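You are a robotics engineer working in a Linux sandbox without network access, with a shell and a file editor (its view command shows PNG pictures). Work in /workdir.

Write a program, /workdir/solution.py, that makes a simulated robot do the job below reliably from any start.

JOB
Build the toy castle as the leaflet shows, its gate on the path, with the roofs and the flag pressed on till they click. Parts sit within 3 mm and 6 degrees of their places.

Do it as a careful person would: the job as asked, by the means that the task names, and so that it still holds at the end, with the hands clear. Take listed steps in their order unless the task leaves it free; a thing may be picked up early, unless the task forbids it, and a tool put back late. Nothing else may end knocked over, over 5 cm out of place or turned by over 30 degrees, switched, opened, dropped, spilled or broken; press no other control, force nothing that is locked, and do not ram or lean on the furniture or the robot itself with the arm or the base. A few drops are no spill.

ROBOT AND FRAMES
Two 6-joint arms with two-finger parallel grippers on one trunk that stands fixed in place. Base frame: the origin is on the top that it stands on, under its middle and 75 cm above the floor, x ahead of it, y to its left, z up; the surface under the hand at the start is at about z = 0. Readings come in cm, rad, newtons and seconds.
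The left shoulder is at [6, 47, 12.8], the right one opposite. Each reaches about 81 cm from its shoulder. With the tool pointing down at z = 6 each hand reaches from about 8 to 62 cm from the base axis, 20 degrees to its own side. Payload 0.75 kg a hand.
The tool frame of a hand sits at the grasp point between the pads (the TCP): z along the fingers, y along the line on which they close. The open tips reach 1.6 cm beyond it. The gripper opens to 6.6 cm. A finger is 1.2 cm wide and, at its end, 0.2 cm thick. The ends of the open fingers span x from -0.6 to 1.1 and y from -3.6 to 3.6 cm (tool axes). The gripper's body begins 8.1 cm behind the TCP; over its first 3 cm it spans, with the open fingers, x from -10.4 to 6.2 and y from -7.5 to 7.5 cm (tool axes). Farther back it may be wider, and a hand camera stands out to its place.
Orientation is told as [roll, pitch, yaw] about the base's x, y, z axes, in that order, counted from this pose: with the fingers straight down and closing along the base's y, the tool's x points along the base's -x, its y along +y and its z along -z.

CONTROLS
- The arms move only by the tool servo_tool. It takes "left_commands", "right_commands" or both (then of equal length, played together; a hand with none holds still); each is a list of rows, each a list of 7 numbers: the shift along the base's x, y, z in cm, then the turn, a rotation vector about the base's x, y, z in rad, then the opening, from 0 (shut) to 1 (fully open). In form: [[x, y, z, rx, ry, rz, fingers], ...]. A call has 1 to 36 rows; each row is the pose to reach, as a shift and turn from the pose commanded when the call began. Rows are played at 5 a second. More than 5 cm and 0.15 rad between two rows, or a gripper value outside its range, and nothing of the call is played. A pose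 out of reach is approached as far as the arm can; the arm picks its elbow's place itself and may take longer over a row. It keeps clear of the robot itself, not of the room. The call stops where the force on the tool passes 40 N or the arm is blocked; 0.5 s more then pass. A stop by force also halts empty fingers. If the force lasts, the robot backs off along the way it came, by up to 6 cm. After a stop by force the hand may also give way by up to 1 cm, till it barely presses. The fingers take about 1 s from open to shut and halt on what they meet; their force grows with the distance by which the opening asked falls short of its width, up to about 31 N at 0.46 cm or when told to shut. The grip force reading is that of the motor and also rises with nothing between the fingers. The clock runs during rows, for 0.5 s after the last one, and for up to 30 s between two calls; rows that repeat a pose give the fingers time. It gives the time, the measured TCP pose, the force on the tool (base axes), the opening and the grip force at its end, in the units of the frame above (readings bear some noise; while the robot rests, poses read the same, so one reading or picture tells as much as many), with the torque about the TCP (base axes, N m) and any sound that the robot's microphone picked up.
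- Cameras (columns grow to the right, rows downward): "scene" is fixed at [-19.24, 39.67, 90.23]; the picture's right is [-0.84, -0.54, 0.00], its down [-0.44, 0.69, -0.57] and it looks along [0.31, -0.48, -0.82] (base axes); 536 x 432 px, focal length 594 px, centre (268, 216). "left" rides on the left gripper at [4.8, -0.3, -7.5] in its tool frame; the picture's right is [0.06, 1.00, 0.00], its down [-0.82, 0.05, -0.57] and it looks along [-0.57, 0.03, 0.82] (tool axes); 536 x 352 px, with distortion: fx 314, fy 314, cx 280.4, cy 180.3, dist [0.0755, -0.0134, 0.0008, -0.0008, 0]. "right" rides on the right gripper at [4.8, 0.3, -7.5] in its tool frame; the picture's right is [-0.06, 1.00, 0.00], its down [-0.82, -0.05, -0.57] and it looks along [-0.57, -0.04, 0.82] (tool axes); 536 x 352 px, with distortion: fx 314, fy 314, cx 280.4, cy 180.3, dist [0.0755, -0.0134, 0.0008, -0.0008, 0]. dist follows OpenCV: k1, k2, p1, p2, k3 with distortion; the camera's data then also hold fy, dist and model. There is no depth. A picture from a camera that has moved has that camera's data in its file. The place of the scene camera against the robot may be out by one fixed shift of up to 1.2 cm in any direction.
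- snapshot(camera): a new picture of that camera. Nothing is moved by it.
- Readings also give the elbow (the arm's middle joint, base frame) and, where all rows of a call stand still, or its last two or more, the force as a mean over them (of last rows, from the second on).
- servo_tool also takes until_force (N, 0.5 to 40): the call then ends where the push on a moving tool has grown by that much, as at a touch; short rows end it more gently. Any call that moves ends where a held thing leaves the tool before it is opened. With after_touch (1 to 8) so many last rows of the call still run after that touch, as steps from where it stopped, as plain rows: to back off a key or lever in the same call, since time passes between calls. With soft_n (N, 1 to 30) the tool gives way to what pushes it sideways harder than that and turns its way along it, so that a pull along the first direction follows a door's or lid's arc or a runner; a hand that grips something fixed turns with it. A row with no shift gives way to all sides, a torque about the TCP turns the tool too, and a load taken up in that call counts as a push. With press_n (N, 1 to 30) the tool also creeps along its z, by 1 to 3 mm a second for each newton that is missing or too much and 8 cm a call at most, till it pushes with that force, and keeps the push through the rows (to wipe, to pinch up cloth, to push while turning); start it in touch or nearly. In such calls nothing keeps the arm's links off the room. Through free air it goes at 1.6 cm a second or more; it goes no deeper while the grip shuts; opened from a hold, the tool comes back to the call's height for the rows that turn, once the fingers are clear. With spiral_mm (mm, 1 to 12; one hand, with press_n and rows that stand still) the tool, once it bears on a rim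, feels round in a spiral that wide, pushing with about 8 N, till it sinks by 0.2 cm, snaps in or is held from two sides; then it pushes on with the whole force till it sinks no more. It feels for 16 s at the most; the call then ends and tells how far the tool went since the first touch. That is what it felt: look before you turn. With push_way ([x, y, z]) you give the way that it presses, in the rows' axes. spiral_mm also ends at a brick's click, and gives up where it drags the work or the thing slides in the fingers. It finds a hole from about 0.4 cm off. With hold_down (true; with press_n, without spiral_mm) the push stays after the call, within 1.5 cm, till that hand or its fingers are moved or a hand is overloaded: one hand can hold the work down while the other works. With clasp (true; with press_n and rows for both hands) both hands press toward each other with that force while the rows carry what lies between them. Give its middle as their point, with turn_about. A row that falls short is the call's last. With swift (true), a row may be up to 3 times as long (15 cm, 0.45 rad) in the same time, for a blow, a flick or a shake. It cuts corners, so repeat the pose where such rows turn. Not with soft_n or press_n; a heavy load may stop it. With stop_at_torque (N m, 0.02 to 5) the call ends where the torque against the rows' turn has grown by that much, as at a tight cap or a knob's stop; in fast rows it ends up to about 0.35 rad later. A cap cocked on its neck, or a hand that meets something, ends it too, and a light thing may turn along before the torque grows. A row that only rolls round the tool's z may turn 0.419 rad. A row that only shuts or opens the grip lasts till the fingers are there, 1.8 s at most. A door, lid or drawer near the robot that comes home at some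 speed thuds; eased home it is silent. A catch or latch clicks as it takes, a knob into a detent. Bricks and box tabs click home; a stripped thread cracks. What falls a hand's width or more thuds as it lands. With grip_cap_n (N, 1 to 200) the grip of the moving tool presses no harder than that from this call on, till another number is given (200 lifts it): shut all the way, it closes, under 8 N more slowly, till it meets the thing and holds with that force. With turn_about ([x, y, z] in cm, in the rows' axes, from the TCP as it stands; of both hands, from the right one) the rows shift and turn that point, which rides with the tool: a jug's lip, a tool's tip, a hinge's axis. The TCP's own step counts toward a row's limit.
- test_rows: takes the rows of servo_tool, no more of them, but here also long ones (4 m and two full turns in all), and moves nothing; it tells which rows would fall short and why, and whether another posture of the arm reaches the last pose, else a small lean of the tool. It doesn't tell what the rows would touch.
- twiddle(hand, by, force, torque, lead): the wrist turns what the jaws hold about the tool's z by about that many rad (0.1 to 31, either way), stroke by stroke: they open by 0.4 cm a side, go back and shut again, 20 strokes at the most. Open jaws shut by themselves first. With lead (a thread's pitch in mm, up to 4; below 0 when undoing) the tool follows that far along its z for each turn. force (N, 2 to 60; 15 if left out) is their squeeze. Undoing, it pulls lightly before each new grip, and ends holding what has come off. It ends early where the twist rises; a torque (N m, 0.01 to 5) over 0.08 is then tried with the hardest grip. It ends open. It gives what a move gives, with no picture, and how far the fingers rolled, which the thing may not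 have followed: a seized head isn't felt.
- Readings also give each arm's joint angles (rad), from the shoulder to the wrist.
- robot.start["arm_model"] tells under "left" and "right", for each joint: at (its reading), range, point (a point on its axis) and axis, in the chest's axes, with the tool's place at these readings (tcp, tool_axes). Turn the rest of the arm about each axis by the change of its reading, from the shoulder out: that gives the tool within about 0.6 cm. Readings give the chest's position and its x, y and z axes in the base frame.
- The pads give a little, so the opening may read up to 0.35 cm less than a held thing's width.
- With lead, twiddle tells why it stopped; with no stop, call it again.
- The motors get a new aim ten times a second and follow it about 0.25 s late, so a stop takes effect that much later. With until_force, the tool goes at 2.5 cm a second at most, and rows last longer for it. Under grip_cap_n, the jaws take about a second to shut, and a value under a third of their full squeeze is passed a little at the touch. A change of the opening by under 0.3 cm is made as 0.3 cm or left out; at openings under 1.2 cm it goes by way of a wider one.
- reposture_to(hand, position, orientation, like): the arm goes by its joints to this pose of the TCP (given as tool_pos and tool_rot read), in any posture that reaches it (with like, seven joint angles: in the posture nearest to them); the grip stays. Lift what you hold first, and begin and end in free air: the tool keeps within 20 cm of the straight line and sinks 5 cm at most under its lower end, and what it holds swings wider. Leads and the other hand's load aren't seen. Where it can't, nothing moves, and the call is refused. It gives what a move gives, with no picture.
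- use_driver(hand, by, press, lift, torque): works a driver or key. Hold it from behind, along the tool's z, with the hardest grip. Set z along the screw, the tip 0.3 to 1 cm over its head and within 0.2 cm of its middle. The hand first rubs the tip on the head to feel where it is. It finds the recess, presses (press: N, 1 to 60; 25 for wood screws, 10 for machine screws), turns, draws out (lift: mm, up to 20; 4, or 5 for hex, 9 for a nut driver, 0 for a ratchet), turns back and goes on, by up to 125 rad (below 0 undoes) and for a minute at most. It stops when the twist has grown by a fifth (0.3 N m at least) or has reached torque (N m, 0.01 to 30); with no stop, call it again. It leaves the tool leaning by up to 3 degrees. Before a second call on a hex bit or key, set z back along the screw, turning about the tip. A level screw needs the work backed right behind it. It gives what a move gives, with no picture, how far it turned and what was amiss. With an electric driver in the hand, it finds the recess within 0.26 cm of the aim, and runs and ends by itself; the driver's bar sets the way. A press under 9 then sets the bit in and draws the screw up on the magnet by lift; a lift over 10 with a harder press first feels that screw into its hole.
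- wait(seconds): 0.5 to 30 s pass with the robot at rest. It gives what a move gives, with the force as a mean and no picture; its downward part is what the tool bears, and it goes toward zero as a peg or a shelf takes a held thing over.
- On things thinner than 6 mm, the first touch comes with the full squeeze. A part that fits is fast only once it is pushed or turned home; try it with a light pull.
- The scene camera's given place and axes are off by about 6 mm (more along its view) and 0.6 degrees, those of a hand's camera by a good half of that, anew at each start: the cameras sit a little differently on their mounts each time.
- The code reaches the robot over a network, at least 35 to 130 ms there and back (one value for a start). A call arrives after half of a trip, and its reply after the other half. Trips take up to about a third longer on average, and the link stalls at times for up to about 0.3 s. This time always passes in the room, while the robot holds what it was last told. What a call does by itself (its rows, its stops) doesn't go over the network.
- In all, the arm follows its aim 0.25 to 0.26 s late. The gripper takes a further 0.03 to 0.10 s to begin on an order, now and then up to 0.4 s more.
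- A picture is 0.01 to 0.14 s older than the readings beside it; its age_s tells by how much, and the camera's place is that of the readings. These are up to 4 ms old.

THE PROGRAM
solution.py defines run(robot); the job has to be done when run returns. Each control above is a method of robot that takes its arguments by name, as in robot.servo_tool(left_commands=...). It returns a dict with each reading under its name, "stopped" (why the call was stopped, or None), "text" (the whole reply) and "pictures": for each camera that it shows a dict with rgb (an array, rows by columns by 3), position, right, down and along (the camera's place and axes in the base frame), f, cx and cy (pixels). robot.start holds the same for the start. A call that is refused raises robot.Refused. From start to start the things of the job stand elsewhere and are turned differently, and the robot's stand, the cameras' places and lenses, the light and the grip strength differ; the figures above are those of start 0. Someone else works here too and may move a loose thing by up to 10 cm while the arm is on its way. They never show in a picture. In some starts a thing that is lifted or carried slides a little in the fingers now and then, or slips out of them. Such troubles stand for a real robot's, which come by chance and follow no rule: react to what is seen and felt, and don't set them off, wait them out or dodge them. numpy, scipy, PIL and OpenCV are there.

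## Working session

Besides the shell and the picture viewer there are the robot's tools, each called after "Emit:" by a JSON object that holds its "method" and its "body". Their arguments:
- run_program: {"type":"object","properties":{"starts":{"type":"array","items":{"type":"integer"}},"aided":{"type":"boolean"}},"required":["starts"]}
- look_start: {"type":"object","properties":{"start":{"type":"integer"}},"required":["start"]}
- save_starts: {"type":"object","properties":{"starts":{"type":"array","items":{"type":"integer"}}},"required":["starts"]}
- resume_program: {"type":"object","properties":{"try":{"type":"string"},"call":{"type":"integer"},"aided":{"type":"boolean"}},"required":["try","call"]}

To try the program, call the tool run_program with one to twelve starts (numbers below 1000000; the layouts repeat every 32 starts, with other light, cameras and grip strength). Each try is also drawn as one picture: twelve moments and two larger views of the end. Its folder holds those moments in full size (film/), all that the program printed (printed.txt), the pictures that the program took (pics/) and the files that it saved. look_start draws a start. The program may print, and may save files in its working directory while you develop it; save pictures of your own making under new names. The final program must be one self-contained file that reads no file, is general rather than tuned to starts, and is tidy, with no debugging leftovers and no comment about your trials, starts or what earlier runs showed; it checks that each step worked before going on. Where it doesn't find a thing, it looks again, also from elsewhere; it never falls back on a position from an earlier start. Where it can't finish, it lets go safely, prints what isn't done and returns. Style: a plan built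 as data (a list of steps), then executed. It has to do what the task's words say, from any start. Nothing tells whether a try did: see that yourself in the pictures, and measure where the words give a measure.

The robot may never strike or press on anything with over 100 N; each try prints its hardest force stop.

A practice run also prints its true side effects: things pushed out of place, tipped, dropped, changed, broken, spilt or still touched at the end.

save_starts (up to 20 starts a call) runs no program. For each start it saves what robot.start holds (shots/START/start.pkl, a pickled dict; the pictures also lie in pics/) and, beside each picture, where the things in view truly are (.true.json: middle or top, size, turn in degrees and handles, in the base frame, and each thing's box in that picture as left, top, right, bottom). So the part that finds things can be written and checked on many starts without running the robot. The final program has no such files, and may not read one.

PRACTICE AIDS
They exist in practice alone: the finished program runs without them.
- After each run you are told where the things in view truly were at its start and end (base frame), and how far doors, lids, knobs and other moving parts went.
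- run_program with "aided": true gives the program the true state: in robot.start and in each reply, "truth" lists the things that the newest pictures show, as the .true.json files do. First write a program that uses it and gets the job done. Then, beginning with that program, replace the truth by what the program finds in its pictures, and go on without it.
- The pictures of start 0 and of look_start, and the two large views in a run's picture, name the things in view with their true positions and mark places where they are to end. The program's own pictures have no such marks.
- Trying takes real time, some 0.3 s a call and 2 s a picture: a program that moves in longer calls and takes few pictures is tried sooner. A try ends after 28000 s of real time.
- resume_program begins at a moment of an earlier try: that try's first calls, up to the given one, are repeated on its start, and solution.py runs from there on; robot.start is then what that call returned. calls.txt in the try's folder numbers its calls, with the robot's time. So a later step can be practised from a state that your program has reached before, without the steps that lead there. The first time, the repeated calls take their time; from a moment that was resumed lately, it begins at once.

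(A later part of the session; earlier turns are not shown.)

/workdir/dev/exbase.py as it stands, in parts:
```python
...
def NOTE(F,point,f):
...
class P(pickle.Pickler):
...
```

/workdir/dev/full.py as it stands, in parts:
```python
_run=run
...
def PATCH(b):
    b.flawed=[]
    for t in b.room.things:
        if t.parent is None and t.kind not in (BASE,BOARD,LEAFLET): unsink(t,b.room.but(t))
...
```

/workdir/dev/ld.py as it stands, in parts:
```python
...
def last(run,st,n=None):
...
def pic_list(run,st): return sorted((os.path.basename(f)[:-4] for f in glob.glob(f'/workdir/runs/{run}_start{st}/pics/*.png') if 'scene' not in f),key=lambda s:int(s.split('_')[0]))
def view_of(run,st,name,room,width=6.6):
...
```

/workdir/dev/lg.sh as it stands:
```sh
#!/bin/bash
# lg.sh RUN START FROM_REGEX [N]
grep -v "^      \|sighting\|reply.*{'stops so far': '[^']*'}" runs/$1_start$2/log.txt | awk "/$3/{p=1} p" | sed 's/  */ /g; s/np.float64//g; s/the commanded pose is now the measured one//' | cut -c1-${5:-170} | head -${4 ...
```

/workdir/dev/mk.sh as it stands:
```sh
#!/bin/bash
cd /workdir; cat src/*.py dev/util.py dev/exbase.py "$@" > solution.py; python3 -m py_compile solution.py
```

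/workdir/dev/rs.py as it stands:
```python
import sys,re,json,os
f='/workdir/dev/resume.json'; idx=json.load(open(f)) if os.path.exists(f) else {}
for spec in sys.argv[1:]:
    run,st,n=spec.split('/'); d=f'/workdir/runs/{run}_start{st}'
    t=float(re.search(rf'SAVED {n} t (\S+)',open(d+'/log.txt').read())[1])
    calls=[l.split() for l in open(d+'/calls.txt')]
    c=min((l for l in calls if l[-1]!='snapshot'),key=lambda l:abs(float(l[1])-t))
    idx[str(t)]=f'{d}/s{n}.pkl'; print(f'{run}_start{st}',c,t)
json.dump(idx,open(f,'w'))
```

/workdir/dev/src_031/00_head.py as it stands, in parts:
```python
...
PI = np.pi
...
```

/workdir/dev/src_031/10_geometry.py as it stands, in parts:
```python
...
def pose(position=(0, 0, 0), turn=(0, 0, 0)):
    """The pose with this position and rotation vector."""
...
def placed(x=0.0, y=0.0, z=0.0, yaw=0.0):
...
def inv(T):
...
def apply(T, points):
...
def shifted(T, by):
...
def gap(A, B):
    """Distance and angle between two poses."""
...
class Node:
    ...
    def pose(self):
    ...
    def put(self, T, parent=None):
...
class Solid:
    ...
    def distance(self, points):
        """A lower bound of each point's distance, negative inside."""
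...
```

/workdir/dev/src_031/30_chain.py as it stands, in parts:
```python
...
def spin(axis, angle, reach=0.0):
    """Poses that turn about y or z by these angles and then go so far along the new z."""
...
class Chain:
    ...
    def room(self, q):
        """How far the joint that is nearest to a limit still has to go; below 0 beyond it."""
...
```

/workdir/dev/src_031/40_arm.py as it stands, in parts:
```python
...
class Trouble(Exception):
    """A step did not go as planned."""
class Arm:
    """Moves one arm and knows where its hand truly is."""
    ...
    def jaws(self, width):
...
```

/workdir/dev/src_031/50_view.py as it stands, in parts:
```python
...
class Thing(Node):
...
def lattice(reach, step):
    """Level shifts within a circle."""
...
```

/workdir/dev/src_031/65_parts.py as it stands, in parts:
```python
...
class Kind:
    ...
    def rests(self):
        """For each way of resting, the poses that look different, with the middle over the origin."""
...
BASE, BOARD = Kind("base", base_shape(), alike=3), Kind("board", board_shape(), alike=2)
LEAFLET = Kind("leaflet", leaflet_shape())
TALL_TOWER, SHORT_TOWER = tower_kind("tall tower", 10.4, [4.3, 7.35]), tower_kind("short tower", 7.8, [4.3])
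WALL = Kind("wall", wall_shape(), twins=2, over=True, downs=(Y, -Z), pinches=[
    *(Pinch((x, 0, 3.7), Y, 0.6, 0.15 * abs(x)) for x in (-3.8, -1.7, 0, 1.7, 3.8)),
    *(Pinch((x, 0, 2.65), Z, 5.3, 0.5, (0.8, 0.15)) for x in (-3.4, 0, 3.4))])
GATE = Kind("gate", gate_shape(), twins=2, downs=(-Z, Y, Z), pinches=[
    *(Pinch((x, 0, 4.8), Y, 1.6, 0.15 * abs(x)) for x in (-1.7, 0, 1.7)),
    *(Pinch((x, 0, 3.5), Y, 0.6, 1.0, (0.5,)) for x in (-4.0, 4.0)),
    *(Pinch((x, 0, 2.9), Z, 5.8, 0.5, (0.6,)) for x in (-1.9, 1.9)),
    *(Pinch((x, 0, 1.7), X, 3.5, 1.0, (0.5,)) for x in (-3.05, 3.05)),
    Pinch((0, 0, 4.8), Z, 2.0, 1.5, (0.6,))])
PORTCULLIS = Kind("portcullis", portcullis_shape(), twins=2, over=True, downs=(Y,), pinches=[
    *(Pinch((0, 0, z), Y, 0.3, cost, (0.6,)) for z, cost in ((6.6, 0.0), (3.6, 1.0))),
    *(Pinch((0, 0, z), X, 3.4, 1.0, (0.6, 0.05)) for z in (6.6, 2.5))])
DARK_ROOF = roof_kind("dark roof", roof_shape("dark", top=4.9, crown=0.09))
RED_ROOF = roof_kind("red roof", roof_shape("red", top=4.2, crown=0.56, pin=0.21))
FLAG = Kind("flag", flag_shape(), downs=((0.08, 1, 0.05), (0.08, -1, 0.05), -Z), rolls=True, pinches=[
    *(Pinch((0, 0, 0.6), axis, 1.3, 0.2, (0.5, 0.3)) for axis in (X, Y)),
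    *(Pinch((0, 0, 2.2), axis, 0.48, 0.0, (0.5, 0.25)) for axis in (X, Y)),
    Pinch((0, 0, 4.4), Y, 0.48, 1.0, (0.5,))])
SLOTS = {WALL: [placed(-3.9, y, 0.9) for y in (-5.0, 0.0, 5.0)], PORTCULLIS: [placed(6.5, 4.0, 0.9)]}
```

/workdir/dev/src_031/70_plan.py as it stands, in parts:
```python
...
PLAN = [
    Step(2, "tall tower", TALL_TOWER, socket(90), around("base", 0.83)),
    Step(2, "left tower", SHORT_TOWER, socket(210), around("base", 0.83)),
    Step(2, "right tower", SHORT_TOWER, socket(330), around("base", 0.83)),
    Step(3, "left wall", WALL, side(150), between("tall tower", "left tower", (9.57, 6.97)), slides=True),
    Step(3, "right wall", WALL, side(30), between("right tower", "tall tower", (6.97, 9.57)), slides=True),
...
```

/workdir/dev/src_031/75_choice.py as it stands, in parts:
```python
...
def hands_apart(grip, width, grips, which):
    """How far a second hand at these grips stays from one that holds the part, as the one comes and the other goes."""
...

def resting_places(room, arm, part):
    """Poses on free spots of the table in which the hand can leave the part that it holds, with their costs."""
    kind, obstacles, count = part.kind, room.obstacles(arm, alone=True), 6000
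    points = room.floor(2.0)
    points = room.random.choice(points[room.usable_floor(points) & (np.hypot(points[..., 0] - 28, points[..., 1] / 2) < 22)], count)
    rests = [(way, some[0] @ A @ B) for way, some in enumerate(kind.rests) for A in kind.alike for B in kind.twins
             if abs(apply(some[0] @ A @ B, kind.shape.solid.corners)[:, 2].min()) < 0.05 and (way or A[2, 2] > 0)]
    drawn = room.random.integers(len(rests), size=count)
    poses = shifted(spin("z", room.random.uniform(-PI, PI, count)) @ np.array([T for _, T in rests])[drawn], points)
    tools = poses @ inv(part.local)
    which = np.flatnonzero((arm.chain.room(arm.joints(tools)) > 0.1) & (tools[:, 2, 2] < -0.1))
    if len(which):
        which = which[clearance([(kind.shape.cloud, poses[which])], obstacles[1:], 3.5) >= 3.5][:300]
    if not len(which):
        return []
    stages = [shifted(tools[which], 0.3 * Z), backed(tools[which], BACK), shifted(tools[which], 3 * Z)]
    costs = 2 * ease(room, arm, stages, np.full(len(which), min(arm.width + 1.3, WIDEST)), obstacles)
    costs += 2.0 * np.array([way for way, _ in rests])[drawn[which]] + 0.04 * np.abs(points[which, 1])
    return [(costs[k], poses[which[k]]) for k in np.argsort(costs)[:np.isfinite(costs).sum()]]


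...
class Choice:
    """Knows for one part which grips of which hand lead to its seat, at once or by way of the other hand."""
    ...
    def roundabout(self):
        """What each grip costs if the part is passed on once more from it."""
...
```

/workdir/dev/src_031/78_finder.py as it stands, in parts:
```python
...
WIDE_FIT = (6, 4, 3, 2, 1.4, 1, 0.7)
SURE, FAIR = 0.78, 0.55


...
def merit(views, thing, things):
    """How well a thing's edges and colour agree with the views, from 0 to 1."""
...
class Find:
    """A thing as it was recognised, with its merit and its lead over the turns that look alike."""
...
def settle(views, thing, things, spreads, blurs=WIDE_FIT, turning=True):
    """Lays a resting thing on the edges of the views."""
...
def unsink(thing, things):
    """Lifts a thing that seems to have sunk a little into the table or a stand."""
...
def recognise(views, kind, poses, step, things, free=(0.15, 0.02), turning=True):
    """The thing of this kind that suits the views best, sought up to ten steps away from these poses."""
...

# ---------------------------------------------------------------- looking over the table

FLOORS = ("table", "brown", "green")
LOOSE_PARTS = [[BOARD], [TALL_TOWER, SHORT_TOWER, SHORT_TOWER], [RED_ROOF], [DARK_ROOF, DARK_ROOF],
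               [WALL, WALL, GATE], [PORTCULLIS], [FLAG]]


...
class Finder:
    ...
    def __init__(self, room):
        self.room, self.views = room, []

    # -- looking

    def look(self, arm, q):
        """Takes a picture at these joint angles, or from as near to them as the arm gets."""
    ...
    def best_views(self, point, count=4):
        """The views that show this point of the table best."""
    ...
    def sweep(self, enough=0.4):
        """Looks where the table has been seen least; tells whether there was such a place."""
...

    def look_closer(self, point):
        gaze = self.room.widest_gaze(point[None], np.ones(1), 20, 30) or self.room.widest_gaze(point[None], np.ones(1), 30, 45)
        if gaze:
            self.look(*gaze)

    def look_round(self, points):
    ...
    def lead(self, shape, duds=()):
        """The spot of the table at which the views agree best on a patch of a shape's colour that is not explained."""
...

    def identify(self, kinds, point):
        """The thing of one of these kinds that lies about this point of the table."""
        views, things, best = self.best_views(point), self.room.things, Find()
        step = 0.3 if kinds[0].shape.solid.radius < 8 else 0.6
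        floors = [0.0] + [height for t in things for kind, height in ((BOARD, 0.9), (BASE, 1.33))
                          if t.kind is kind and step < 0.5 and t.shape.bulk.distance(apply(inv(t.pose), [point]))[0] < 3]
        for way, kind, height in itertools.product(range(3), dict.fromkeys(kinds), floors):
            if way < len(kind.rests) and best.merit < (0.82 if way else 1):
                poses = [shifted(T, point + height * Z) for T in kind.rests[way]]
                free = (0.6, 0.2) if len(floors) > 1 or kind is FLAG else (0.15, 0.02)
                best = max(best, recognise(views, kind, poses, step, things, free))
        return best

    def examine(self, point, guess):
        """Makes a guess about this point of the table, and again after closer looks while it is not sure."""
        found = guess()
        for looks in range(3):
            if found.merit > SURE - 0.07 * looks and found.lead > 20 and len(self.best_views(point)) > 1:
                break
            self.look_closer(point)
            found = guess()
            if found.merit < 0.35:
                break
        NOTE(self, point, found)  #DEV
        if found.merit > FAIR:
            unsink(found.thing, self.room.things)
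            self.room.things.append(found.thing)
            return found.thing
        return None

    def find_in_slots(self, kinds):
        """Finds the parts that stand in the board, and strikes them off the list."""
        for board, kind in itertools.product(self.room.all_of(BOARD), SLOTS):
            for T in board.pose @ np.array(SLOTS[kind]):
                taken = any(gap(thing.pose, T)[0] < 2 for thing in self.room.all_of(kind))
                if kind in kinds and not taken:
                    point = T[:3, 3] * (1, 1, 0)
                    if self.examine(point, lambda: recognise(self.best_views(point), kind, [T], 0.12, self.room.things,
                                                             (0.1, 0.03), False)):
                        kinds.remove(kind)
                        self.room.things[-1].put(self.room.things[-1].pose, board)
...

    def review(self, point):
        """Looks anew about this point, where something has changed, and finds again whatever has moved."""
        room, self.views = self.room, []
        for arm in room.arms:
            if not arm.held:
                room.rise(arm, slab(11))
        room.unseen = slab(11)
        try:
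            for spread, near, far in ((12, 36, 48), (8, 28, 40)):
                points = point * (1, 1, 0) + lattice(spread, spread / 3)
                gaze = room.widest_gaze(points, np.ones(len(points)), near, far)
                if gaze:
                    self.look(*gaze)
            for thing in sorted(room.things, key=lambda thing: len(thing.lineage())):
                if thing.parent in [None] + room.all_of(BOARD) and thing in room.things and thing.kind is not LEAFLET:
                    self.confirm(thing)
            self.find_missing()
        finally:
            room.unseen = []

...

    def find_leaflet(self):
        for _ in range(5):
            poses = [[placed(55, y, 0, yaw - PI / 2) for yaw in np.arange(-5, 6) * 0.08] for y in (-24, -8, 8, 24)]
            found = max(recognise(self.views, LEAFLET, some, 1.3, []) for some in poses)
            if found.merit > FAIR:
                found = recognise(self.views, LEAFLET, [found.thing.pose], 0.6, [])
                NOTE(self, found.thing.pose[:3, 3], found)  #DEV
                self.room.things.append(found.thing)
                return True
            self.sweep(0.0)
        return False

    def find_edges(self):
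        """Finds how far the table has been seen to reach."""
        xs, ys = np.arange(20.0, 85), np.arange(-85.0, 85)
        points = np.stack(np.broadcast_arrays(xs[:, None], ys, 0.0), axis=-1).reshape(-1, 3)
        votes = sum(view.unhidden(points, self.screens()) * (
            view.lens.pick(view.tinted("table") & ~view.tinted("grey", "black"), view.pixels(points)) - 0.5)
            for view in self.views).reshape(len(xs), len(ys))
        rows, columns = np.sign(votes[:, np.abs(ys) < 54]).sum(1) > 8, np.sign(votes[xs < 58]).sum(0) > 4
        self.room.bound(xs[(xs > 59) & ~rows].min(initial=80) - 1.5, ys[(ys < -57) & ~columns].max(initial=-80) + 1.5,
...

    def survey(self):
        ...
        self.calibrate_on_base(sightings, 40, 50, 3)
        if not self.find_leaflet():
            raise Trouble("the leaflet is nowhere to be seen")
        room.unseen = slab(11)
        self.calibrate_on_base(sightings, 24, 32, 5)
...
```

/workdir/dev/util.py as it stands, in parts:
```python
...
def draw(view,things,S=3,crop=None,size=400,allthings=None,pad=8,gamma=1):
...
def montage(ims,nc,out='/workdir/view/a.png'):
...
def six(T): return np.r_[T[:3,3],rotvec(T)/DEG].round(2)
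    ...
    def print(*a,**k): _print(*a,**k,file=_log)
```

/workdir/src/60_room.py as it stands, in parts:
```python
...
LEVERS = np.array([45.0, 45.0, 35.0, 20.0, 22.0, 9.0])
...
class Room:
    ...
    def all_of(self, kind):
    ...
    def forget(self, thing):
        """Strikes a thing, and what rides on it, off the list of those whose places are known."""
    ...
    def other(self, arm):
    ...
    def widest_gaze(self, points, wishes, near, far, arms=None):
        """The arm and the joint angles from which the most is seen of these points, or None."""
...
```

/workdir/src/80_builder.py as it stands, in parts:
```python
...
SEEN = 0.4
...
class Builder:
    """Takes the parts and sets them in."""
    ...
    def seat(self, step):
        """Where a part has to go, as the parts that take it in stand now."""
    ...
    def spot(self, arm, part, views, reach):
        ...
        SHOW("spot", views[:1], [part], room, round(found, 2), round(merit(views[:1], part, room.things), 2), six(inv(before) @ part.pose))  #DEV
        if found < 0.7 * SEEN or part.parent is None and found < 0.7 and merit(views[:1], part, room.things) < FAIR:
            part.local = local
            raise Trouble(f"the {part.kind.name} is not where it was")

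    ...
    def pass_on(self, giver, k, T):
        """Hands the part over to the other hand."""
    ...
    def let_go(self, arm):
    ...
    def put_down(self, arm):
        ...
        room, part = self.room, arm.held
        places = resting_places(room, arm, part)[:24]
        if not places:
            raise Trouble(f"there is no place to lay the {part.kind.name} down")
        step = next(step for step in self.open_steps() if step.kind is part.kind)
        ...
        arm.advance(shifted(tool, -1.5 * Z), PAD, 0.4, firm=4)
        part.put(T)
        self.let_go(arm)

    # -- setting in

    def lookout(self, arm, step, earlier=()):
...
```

```bash
cd /workdir && python3 - <<'E'
p='src/78_finder.py'
s=open(p).read()
a=s.index("    def find_leaflet(self):"); b=s.index("    def find_edges(self):")
s=s[:a]+'''    def find_leaflet(self):
        """Finds the leaflet at the back of the table; then tries it along its line, as its print may pass for its ends."""
        for _ in range(3):
            for arm in self.room.arms:
                self.look_at(lattice(24, 4) * (0.2, 1, 0) + (46, -4 - 14 * arm.chain.inward, 3), 42, 58, [arm])
            poses = [[placed(55, y, 0, yaw - PI / 2) for yaw in np.arange(-5, 6) * 0.08] for y in (-24, -8, 8, 24)]
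            found = max(recognise(self.views, LEAFLET, some, 1.3, []) for some in poses)
            if found.thing:
                tries = [Thing(LEAFLET, found.thing.pose @ pose(by * X)) for by in range(-24, 25, 2)]
                found = max(settle(self.views, thing, [], (1.5, 0.15, 0.02)) for thing in tries)
            if found.merit > FAIR:
                NOTE(self, found.thing.pose[:3, 3], found)  #DEV
                return self.room.things.append(found.thing)
        raise Trouble("the leaflet is nowhere to be seen")

'''+s[b:]
s=s.replace('''        if not self.find_leaflet():
            raise Trouble("the leaflet is nowhere to be seen")
''','''        self.find_leaflet()
''')
s=s.replace('''    def look_closer(self, point):
        gaze = self.room.widest_gaze(point[None], np.ones(1), 20, 30) or self.room.widest_gaze(point[None], np.ones(1), 30, 45)
        if gaze:
            self.look(*gaze)
''','''    def look_at(self, points, near, far, arms=None):
        """Takes a picture with as many of these points in it as can be; tells whether it could."""
        gaze = self.room.widest_gaze(points, np.ones(len(points)), near, far, arms)
        return bool(gaze and self.look(*gaze))

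    def look_closer(self, point):
        return self.look_at(point[None], 20, 30) or self.look_at(point[None], 30, 45)
''')
s=s.replace('''                points = point * (1, 1, 0) + lattice(spread, spread / 3)
                gaze = room.widest_gaze(points, np.ones(len(points)), near, far)
                if gaze:
                    self.look(*gaze)
''','''                self.look_at(point * (1, 1, 0) + lattice(spread, spread / 3), near, far)
''')
open(p,'w').write(s)
E
grep -n "inward" src/30_chain.py; cat > dev/t62.py <<'E'
exec(open('/workdir/dev/ld.py').read())
b=last('034',188,0); room=b.room; F=b.finder
names=pic_list('034',188)[4:30]
F.views=[view_of('034',188,n,room) for n in names]
room.things=[t for t in room.things if t.kind in (BASE,BOARD,LEAFLET)]
ims=[]
for p,nv in (((-1,28,0),23),((29,26,0),26)):
    allv=F.views; F.views=allv[:nv]; p=np.array(p,float)
    for k in (TALL_TOWER,SHORT_TOWER):
        f=F.identify([k],p); print(p,k.name,round(f.merit,2),round(f.lead),six(f.thing.pose))
        vs=F.best_views(p)
        for v in vs: ims.append(draw(v,[f.thing],3,[f.thing],170,room.things,10))
        ims+= [np.zeros((170,170,3),np.uint8)]*(4-len(vs))
    F.views=allv
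montage(ims,8)
E
python3 dev/t62.py
```

```text
27:        self.inward = 1 if side == "right" else -1
28:        self.signs = np.array([self.inward, 1, 1, self.inward, 1, self.inward])
[-1. 28.  0.] tall tower 0.76 39 [-0.26 26.61  0.02  0.   -0.29 60.88]
[-1. 28.  0.] short tower 0.89 74 [-0.31 26.6  -0.08 -0.25  0.13 60.75]
[29. 26.  0.] tall tower 0.9 113 [28.89 25.28  0.01 -0.24 -0.25 81.83]
[29. 26.  0.] short tower 0.68 51 [28.9  25.26 -0.01 -0.7  -0.23 81.7 ]
```

View /workdir/view/a.png

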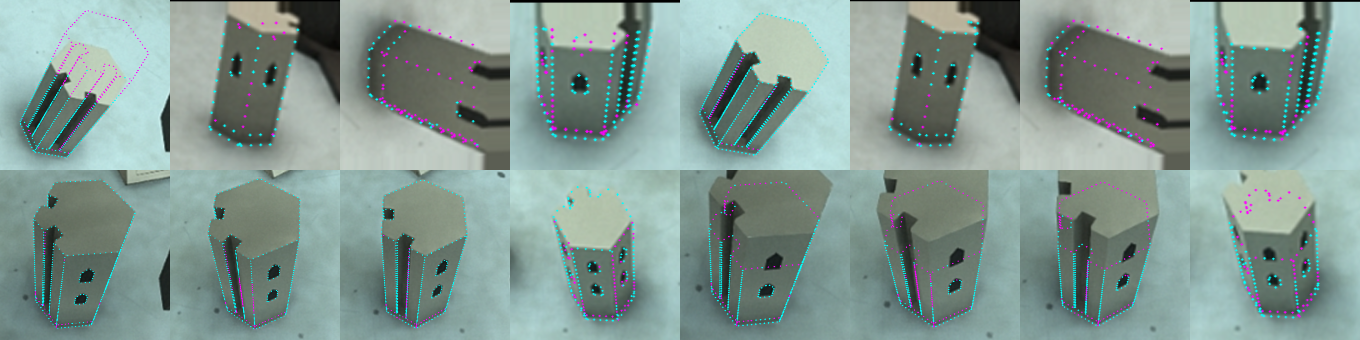

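```bash
cd /workdir && python3 - <<'E'
p='src/78_finder.py'
s=open(p).read()
a=s.index("    def identify(self, kinds, point):"); b=s.index("    def review(self, point):")
s=s[:a]+'''    def identify(self, kinds, point):
        """The thing of one of these kinds that lies about this point of the table."""
        views, things, best = self.best_views(point), self.room.things, Find()
        step = 0.3 if kinds[0].shape.solid.radius < 8 else 0.6
        floors = [0.0] + [height for t in things for kind, height in ((BOARD, 0.9), (BASE, 1.33))
                          if t.kind is kind and step < 0.5 and t.shape.bulk.distance(apply(inv(t.pose), [point]))[0] < 3]
        for way, kind, height in itertools.product(range(3), dict.fromkeys(kinds), floors):
            if way < len(kind.rests) and best.merit < (0.82 if way else 1):
                poses = [shifted(T, point + height * Z) for T in kind.rests[way]]
                free = (0.6, 0.2) if len(floors) > 1 or kind is FLAG else (0.15, 0.02)
                best = max(best, recognise(views, kind, poses, step, things, free))
        return max(best, rival(views, best.thing, things)) if best.thing else best

    def examine(self, point, guess):
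        """Makes a guess about this point of the table, and again after closer looks while it is not sure."""
        found = guess()
        for looks in range(3):
            if found.merit > SURE - 0.07 * looks and found.lead > 20 and len(self.best_views(point)) > 1:
                break
            self.look_closer(point)
            found = guess()
            if found.merit < 0.35:
                break
        NOTE(self, point, found)  #DEV
        if found.merit > FAIR:
            unsink(found.thing, self.room.things)
            self.room.things.append(found.thing)
            self.merits[found.thing] = found.merit
            return found.thing
        return None

    def lacking(self, kinds):
        """Those of these kinds of which fewer things are known than are listed."""
        return [kind for kind in kinds if len(self.room.all_of(kind)) < kinds.count(kind)]

    def find_in_slots(self, kinds):
        """Finds the parts that stand in the board."""
        room = self.room
        for board, kind in itertools.product(room.all_of(BOARD), SLOTS):
            for T in board.pose @ np.array(SLOTS[kind]):
                if kind in self.lacking(kinds) and not any(gap(thing.pose, T)[0] < 2 for thing in room.all_of(kind)):
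                    point = T[:3, 3] * (1, 1, 0)
                    part = self.examine(point, lambda: recognise(self.best_views(point), kind, [T], 0.12, room.things,
                                                                 (0.1, 0.03), False))
                    if part:
                        part.put(part.pose, board)

    def find(self, kinds):
        """Finds a thing for each of these kinds, which have one colour. Of one too many, the least sure is struck off."""
        room, duds = self.room, []
        self.find_in_slots(kinds)
        for _ in range(16):
            point = self.lead(kinds[0].shape, duds) if self.lacking(kinds) else None
            if point is not None:
                def guess():
                    anew = self.lead(kinds[0].shape, duds)
                    near = anew is not None and np.linalg.norm(anew - point) < 7
                    return self.identify(kinds, anew if near else point)
                new = self.examine(point, guess)
                if new and len(room.all_of(new.kind)) > kinds.count(new.kind):
                    room.forget(min((thing for thing in room.all_of(new.kind) if thing.parent is None), key=self.merits.get))
                if new not in room.things:
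                    duds.append(point)
            elif not (self.lacking(kinds) and self.sweep(0.1)):
                break

    def find_missing(self):
        for kinds in LOOSE_PARTS:
            self.find(kinds)

'''+s[b:]
s=s.replace("        self.room, self.views = room, []\n\n    # -- looking","        self.room, self.views, self.merits = room, [], {}\n\n    # -- looking")
old='''LOOSE_PARTS = [[BOARD], [TALL_TOWER, SHORT_TOWER, SHORT_TOWER], [RED_ROOF], [DARK_ROOF, DARK_ROOF],
               [WALL, WALL, GATE], [PORTCULLIS], [FLAG]]
'''
s=s.replace(old,"")
s=s.replace("SURE, FAIR = 0.78, 0.55\n","SURE, FAIR = 0.78, 0.55\n"+old)
s=s.replace('''

# ---------------------------------------------------------------- looking over the table
''','''

def rival(views, thing, things):
    """The best find at a thing's place among the other kinds of its colour."""
    others = [other for other in things if other is not thing]
    kinds = dict.fromkeys(kind for kinds in LOOSE_PARTS if thing.kind in kinds for kind in kinds if kind is not thing.kind)
    middle = apply(thing.pose, thing.shape.solid.middle)
    finds = [Find()]
    for kind in kinds:
        lowest = [apply(thing.pose, shape.solid.corners)[:, 2].min() for shape in (thing.shape, kind.shape)]
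        way = (middle - apply(thing.pose, kind.shape.solid.middle)) * (1, 1, 0) + (lowest[0] - lowest[1]) * Z
        finds.append(recognise(views, kind, [shifted(thing.pose, way)], 0.2, others))
    return max(finds)


# ---------------------------------------------------------------- looking over the table
''')
open(p,'w').write(s)
p='src/80_builder.py'
s=open(p).read()
old='''        if found < 0.7 * SEEN or part.parent is None and found < 0.7 and merit(views[:1], part, room.things) < FAIR:
            part.local = local
'''
new='''        doubtful = part.parent is None and found < 0.75 and merit(views[:1], part, room.things) < max(
            FAIR, rival(views[:1], part, room.things).merit - 0.05)
        if found < 0.7 * SEEN or doubtful:
            part.local = local
'''
assert old in s
open(p,'w').write(s.replace(old,new))
E
cat > dev/t63.py <<'E'
exec(open('/workdir/dev/ld.py').read())
b=last('034',4,13); room=b.room; arm=[a for a in room.arms if a.held][0]; part=arm.held; step=PLAN[-1]
grip=inv(part.local); print(arm.side,six(grip),arm.width, six(part.pose))
ch=Choice(room,part,step,b.seat(step))
G=part.kind.grips
for a in room.arms:
    d=ch.direct[a]; print(a.side,np.isfinite(d).sum(),[(round(d[k],1),six(G.tools[k]).round(0).tolist()) for k in np.argsort(d)[:4] if np.isfinite(d[k])])
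    print('  round',np.isfinite(ch.roundabout[a]).sum())
w=np.flatnonzero(np.isfinite(ch.roundabout[room.other(arm)]))
print(np.sort(hands_apart(grip,arm.width,G,w))[::-1][:10].round(2))
print(ch.pass_on(arm,grip,arm.width,False)[:2],ch.pass_on(arm,grip,arm.width,True)[:2])
print(len(resting_places(room,arm,part)))
E
cat dev/lib.py | head -5 | cut -c1-200; python3 dev/t63.py
```

```text
# dev loader: all of src + helpers
import glob,pickle,sys,time,json,os,copy
for f in sorted(glob.glob('/workdir/src/*.py')): exec(compile(open(f).read(),f,'exec'))
exec(compile(open('/workdir/dev/util.py').read(),'util.py','exec'))
exec(open('/workdir/dev/plot.py').read())
right [  0.6    0.98   0.52  56.6  -96.93  40.9 ] 1.2 [  29.51   -5.76   20.72    1.42    4.81 -153.15]
left 32 [(np.float64(1.1), [0.0, -1.0, 2.0, -110.0, -110.0, -30.0]), (np.float64(1.1), [0.0, -0.0, 2.0, -110.0, 110.0, 30.0]), (np.float64(1.3), [0.0, -0.0, 2.0, -110.0, 110.0, 30.0]), (np.float64(1.3), [0.0, -1.0, 1.0, -110.0, -110.0, -30.0])]
  round 68
right 56 [(np.float64(0.4), [-0.0, 0.0, 2.0, 180.0, 0.0, 0.0]), (np.float64(0.4), [-0.0, 0.0, 3.0, 180.0, 0.0, 0.0]), (np.float64(0.6), [-0.0, 0.0, 2.0, 180.0, 0.0, 0.0]), (np.float64(0.7), [0.0, 0.0, 3.0, 178.0, 0.0, -23.0])]
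  round 44
[0. 0. 0. 0. 0. 0. 0. 0. 0. 0.]
(inf, None) (inf, None)
0
```

```bash
cd /workdir && python3 - <<'E'
p='src/75_choice.py'
s=open(p).read()
s=s.replace('''def resting_places(room, arm, part):
    """Poses on free spots of the table in which the hand can leave the part that it holds, with their costs."""
''','''def resting_places(room, arm, part, tip):
    """Poses on free spots of the table in which the hand can leave the part that it holds, with their costs.

    They are tipped by this angle from the poses in which the part comes to rest.
    """
''')
old='''    poses = shifted(spin("z", room.random.uniform(-PI, PI, count)) @ np.array([T for _, T in rests])[drawn], points)
'''
new='''    first, second = spin("z", room.random.uniform(-PI, PI, 2 * count)).reshape(2, count, 4, 4)
    poses = second @ pose(turn=tip * X) @ first @ np.array([T for _, T in rests])[drawn]
    lowest = (poses[:, 2, :3] @ kind.shape.solid.corners.T).min(axis=1) + poses[:, 2, 3]
    poses = shifted(poses, points - np.outer(lowest, Z))
'''
assert old in s
open(p,'w').write(s.replace(old,new))
p='src/80_builder.py'
s=open(p).read()
old='''        places = resting_places(room, arm, part)[:24]
        if not places:
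            raise Trouble'''
new='''        for tip in (0.0, 0.3, 0.6, 1.0):
            places = resting_places(room, arm, part, tip)[:24]
            if places:
                break
        else:
            raise Trouble'''
assert old in s
s=s.replace(old,new)
old='''        part.put(T)
        self.let_go(arm)
'''
new='''        part.put(T)
        if tip:
            room.forget(part)
        self.let_go(arm)
'''
assert old in s
s=s.replace(old,new)
open(p,'w').write(s)
E
sed -i 's/print(len(resting_places(room,arm,part)))/for tip in (0,.3,.6,1): r=resting_places(room,arm,part,tip); print(tip,len(r),r and (r[0][0],six(r[0][1])))/' dev/t63.py; python3 dev/t63.py | tail -4
cat >> dev/t62.py <<'E'
F.merits={}
for p,k in (((-0.2,26.5,0),TALL_TOWER),((29,25.3,0),SHORT_TOWER),((29,25.3,0),TALL_TOWER)):
    p=np.array(p); f=F.identify([k],p); print(k.name,'->',f.thing.kind.name,round(f.merit,2),six(f.thing.pose))
E
python3 dev/t62.py | tail -3; sed -i 's/^    b.flawed=\[\]/    b.flawed=[]; b.finder.__dict__.setdefault("merits",{t:.8 for t in b.room.things})/' dev/full.py; dev/mk.sh dev/full.py; python3 dev/rs.py 034/4/13
```

```text
0 0 []
0.3 14 (np.float64(4.139266116961888), array([ 32.68, -13.84,   1.99, 107.64, -26.88, -21.75]))
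0.6 45 (np.float64(3.229689925607652), array([ 28.21, -16.56,   1.13, 102.67,  -4.28,  39.14]))
1 25 (np.float64(4.04440524471421), array([  35.9 ,    5.77,    0.48,  -16.53,  -59.92, -129.46]))
tall tower -> short tower 0.89 [-0.31 26.6  -0.08 -0.25  0.12 60.75]
short tower -> tall tower 0.9 [28.9  25.29  0.02 -0.23 -0.26 81.88]
tall tower -> tall tower 0.9 [28.89 25.28  0.01 -0.24 -0.25 81.83]
034_start4 ['851', '1168.3', 's', 'servo_tool'] 1168.3
```

Emit:
{"method": "resume_program", "body": {"try": "034_start4", "call": 851}}

```text
start 4: the program ran to its end; ended at 1324 s after 103 calls; force stops 0; side effects: none; picture: runs/036_start4/film.png
truly, at the start (base frame, cm): castle base middle [24.1, -4.9, 0.7], turned -93.0 degrees; short tower middle [36.6, 19.7, 3.9], turned -10.0 degrees; short tower middle [33.0, 9.4, 3.9], turned -179.0 degrees; tall tower middle [23.7, 16.3, 5.2], turned 114.0 degrees; castle wall middle [23.9, -31.2, 3.6], turned -95.0 degrees; castle wall middle [28.9, -31.7, 3.6], turned -95.0 degrees; gate wall middle [24.4, -19.7, 2.9], turned -27.0 degrees; portcullis middle [31.7, -42.4, 4.6], turned -95.0 degrees; tower roof middle [14.7, 14.5, 2.5], turned -110.0 degrees; tower roof middle [9.0, 22.8, 2.5], turned 89.0 degrees; tower roof middle [21.6, 32.4, 2.5], turned -132.0 degrees; toy flag middle [36.4, -18.4, 0.4], turned 72.0 degrees; leaflet middle [52.5, -14.1, 13.3], turned -89.0 degrees; slotted board middle [28.5, -35.6, 1.2], turned -95.0 degrees
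truly, at the end (base frame, cm): castle base middle [24.1, -5.0, 0.7], turned -93.0 degrees; short tower middle [18.2, -11.2, 4.4], turned 59.0 degrees; short tower middle [18.8, 1.8, 4.4], turned -63.0 degrees; tall tower middle [29.7, -5.2, 5.7], turned 178.0 degrees; castle wall middle [24.3, -1.7, 4.0], turned 148.0 degrees; castle wall middle [24.0, -8.1, 4.0], turned 27.0 degrees; gate wall middle [18.4, -4.7, 4.2], turned -93.0 degrees; portcullis middle [18.4, -4.7, 5.0], turned 88.0 degrees; tower roof middle [18.2, -11.2, 10.2], turned -61.0 degrees; tower roof middle [18.8, 1.8, 10.2], turned 117.0 degrees; tower roof middle [29.7, -5.2, 12.8], turned 58.0 degrees; toy flag middle [28.6, -5.1, 17.2], turned 178.0 degrees; slotted board middle [28.1, -35.7, 1.2], turned -95.0 degrees
12 built; fast ['left roof', 'right roof', 'red roof', 'flag']
```

```bash
cd /workdir && dev/lg.sh 036 4 resume 40 150
```

```text
resume 1168.3 /workdir/runs/034_start4/s13.pkl
SAVED 0 t 1168.3 cpu 1 things 14
 put inf None
 put down [ 27.04 11.89 1.72 106.79 -0.69 7.55]
Setback: the flag has to be gripped anew
 stand base 0.9 [ 0.02 -0.06 0.02 -0.17 0.06 0.04]
 stand board 0.81 [ 0.15 0.03 0. 0. -0.01 -0.02]
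 note [28. 10.] 0.88 lead inf flag [26.81 12.03 0.54 93.44 12.25 1.84] views 2
SAVED 1 t 1211.7 cpu 7 things 14
===== flag pick left 5.5 [ 0. 1.32 0.51 58.11 58.11 -75.73]
 [0] t1218 spot 0.82 0.82 [ 0.01 -0.06 -0.11 1.33 -0.42 1.08]
 [1] t1221 spot 0.85 0.85 [ 0.01 0.01 -0.02 0.14 0.31 0.85]
 gripped 1.2 1.3 [ 0.02 -0.05 -0.02 -0.01 -0.07 -0.02] 32.6
 handover 4.2 [ -0.25 0. 3.55 180. 0. 0. ] [ 31.98 21.29 12.55 47.99 -16.56 -6.12]
 [2] t1241 spot 0.71 0.75 [ 0.37 0.08 0.02 -0.52 -0.52 4.56]
 [3] t1246 spot 0.76 0.78 [-0.06 0.07 -0.08 0.1 0.36 0.11]
 gripped 0.35 0.48 [-0.02 0.08 0.15 0.19 0.24 0.15] 33.5
 put 0.5 0.0
 [4] t1279 watch [0.85 0.83 0.85] [ 0.06 -0.14 0.03 -0.38 0.69 0.65]
 reply right 1296.2 {'heard': 'snap'}
 sunk 0.03 True
SAVED 2 t 1299.9 cpu 15 things 14
 [7] t1319 seated tall tower 0.88 0.06 [ 0.02 0.04 0.06 0.55 -0.34 0.53]
 [7] t1319 seated left tower 0.65 0.06 [-0.01 0.11 0.04 1.06 0.41 -0.82]
 [7] t1319 seated right tower 0.71 0.16 [-0.02 0.01 0.15 0.34 0.09 0.49]
 [7] t1319 seated left wall 0.85 0.06 [-0.06 -0.04 -0. -0.41 0.2 0.6 ]
 [7] t1319 seated right wall 0.81 0.05 [ 0.01 0.03 0. -0.37 0.15 -0.15]
 [7] t1319 seated gate 0.88 0.06 [-0.01 -0.03 0.02 0.42 -0.15 -0.22]
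 [7] t1319 seated portcullis 0.62 0.25 [ 0.07 0.01 0.24 0.92 -0.49 0.2 ]
 [7] t1319 seated left roof 0.81 0.1 [ 0.02 0.02 0.09 -0.21 0.3 -0.8 ]
 [7] t1319 seated right roof 0.66 0.08 [-0.02 0.01 0.08 0.38 -0.18 1.13]
 [7] t1319 seated red roof 0.86 0.06 [-0.02 -0.02 0.04 0.08 -0.46 0.25]
 [7] t1319 seated flag 0.89 0.09 [-0.04 -0.02 0.08 -0.06 -0.12 0.27]
built ['base', 'tall tower', 'left tower', 'right tower', 'left wall', 'right wall', 'gate', 'portcullis', 'left roof', 'right roof', 'red roof', 'fla
```

```bash
cd /workdir && cat > dev/drop.py <<'E'
DROP=[False]; RNG=[None]
_follow=Arm.follow
def follow(self,path,stride=4.0):
    if self.held and DROP[0] and stride==4.0:
        DROP[0]=False; P=np.array([self.q,*path]); L=np.r_[0,np.cumsum(np.abs(np.diff(P,axis=0))@LEVERS)]; s=RNG[0].uniform(.05,1)*L[-1]
        n=np.searchsorted(L,s); q=np.array([np.interp(s,L,P[:,j]) for j in range(6)])
        _follow(self,list(P[1:n])+[q]); print('INJECT drop',self.held.kind.name,six(self.held.pose))
        self.jaws(self.width+1.2); self.jaws(0); self.halt='the held thing left the tool'; return False
    return _follow(self,path,stride)
Arm.follow=follow
_bring=Builder.bring; NDROP=[0]
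def bring(self,arm,step):
    if RNG[0] is None: RNG[0]=np.random.default_rng(int(self.room.robot.start['pictures']['left']['rgb'].sum()))
    if RNG[0].random()<.25 and NDROP[0]<3: DROP[0]=True; NDROP[0]+=1
    return _bring(self,arm,step)
Builder.bring=bring
E
dev/mk.sh dev/full.py dev/drop.py
```

```text
(no output)
```

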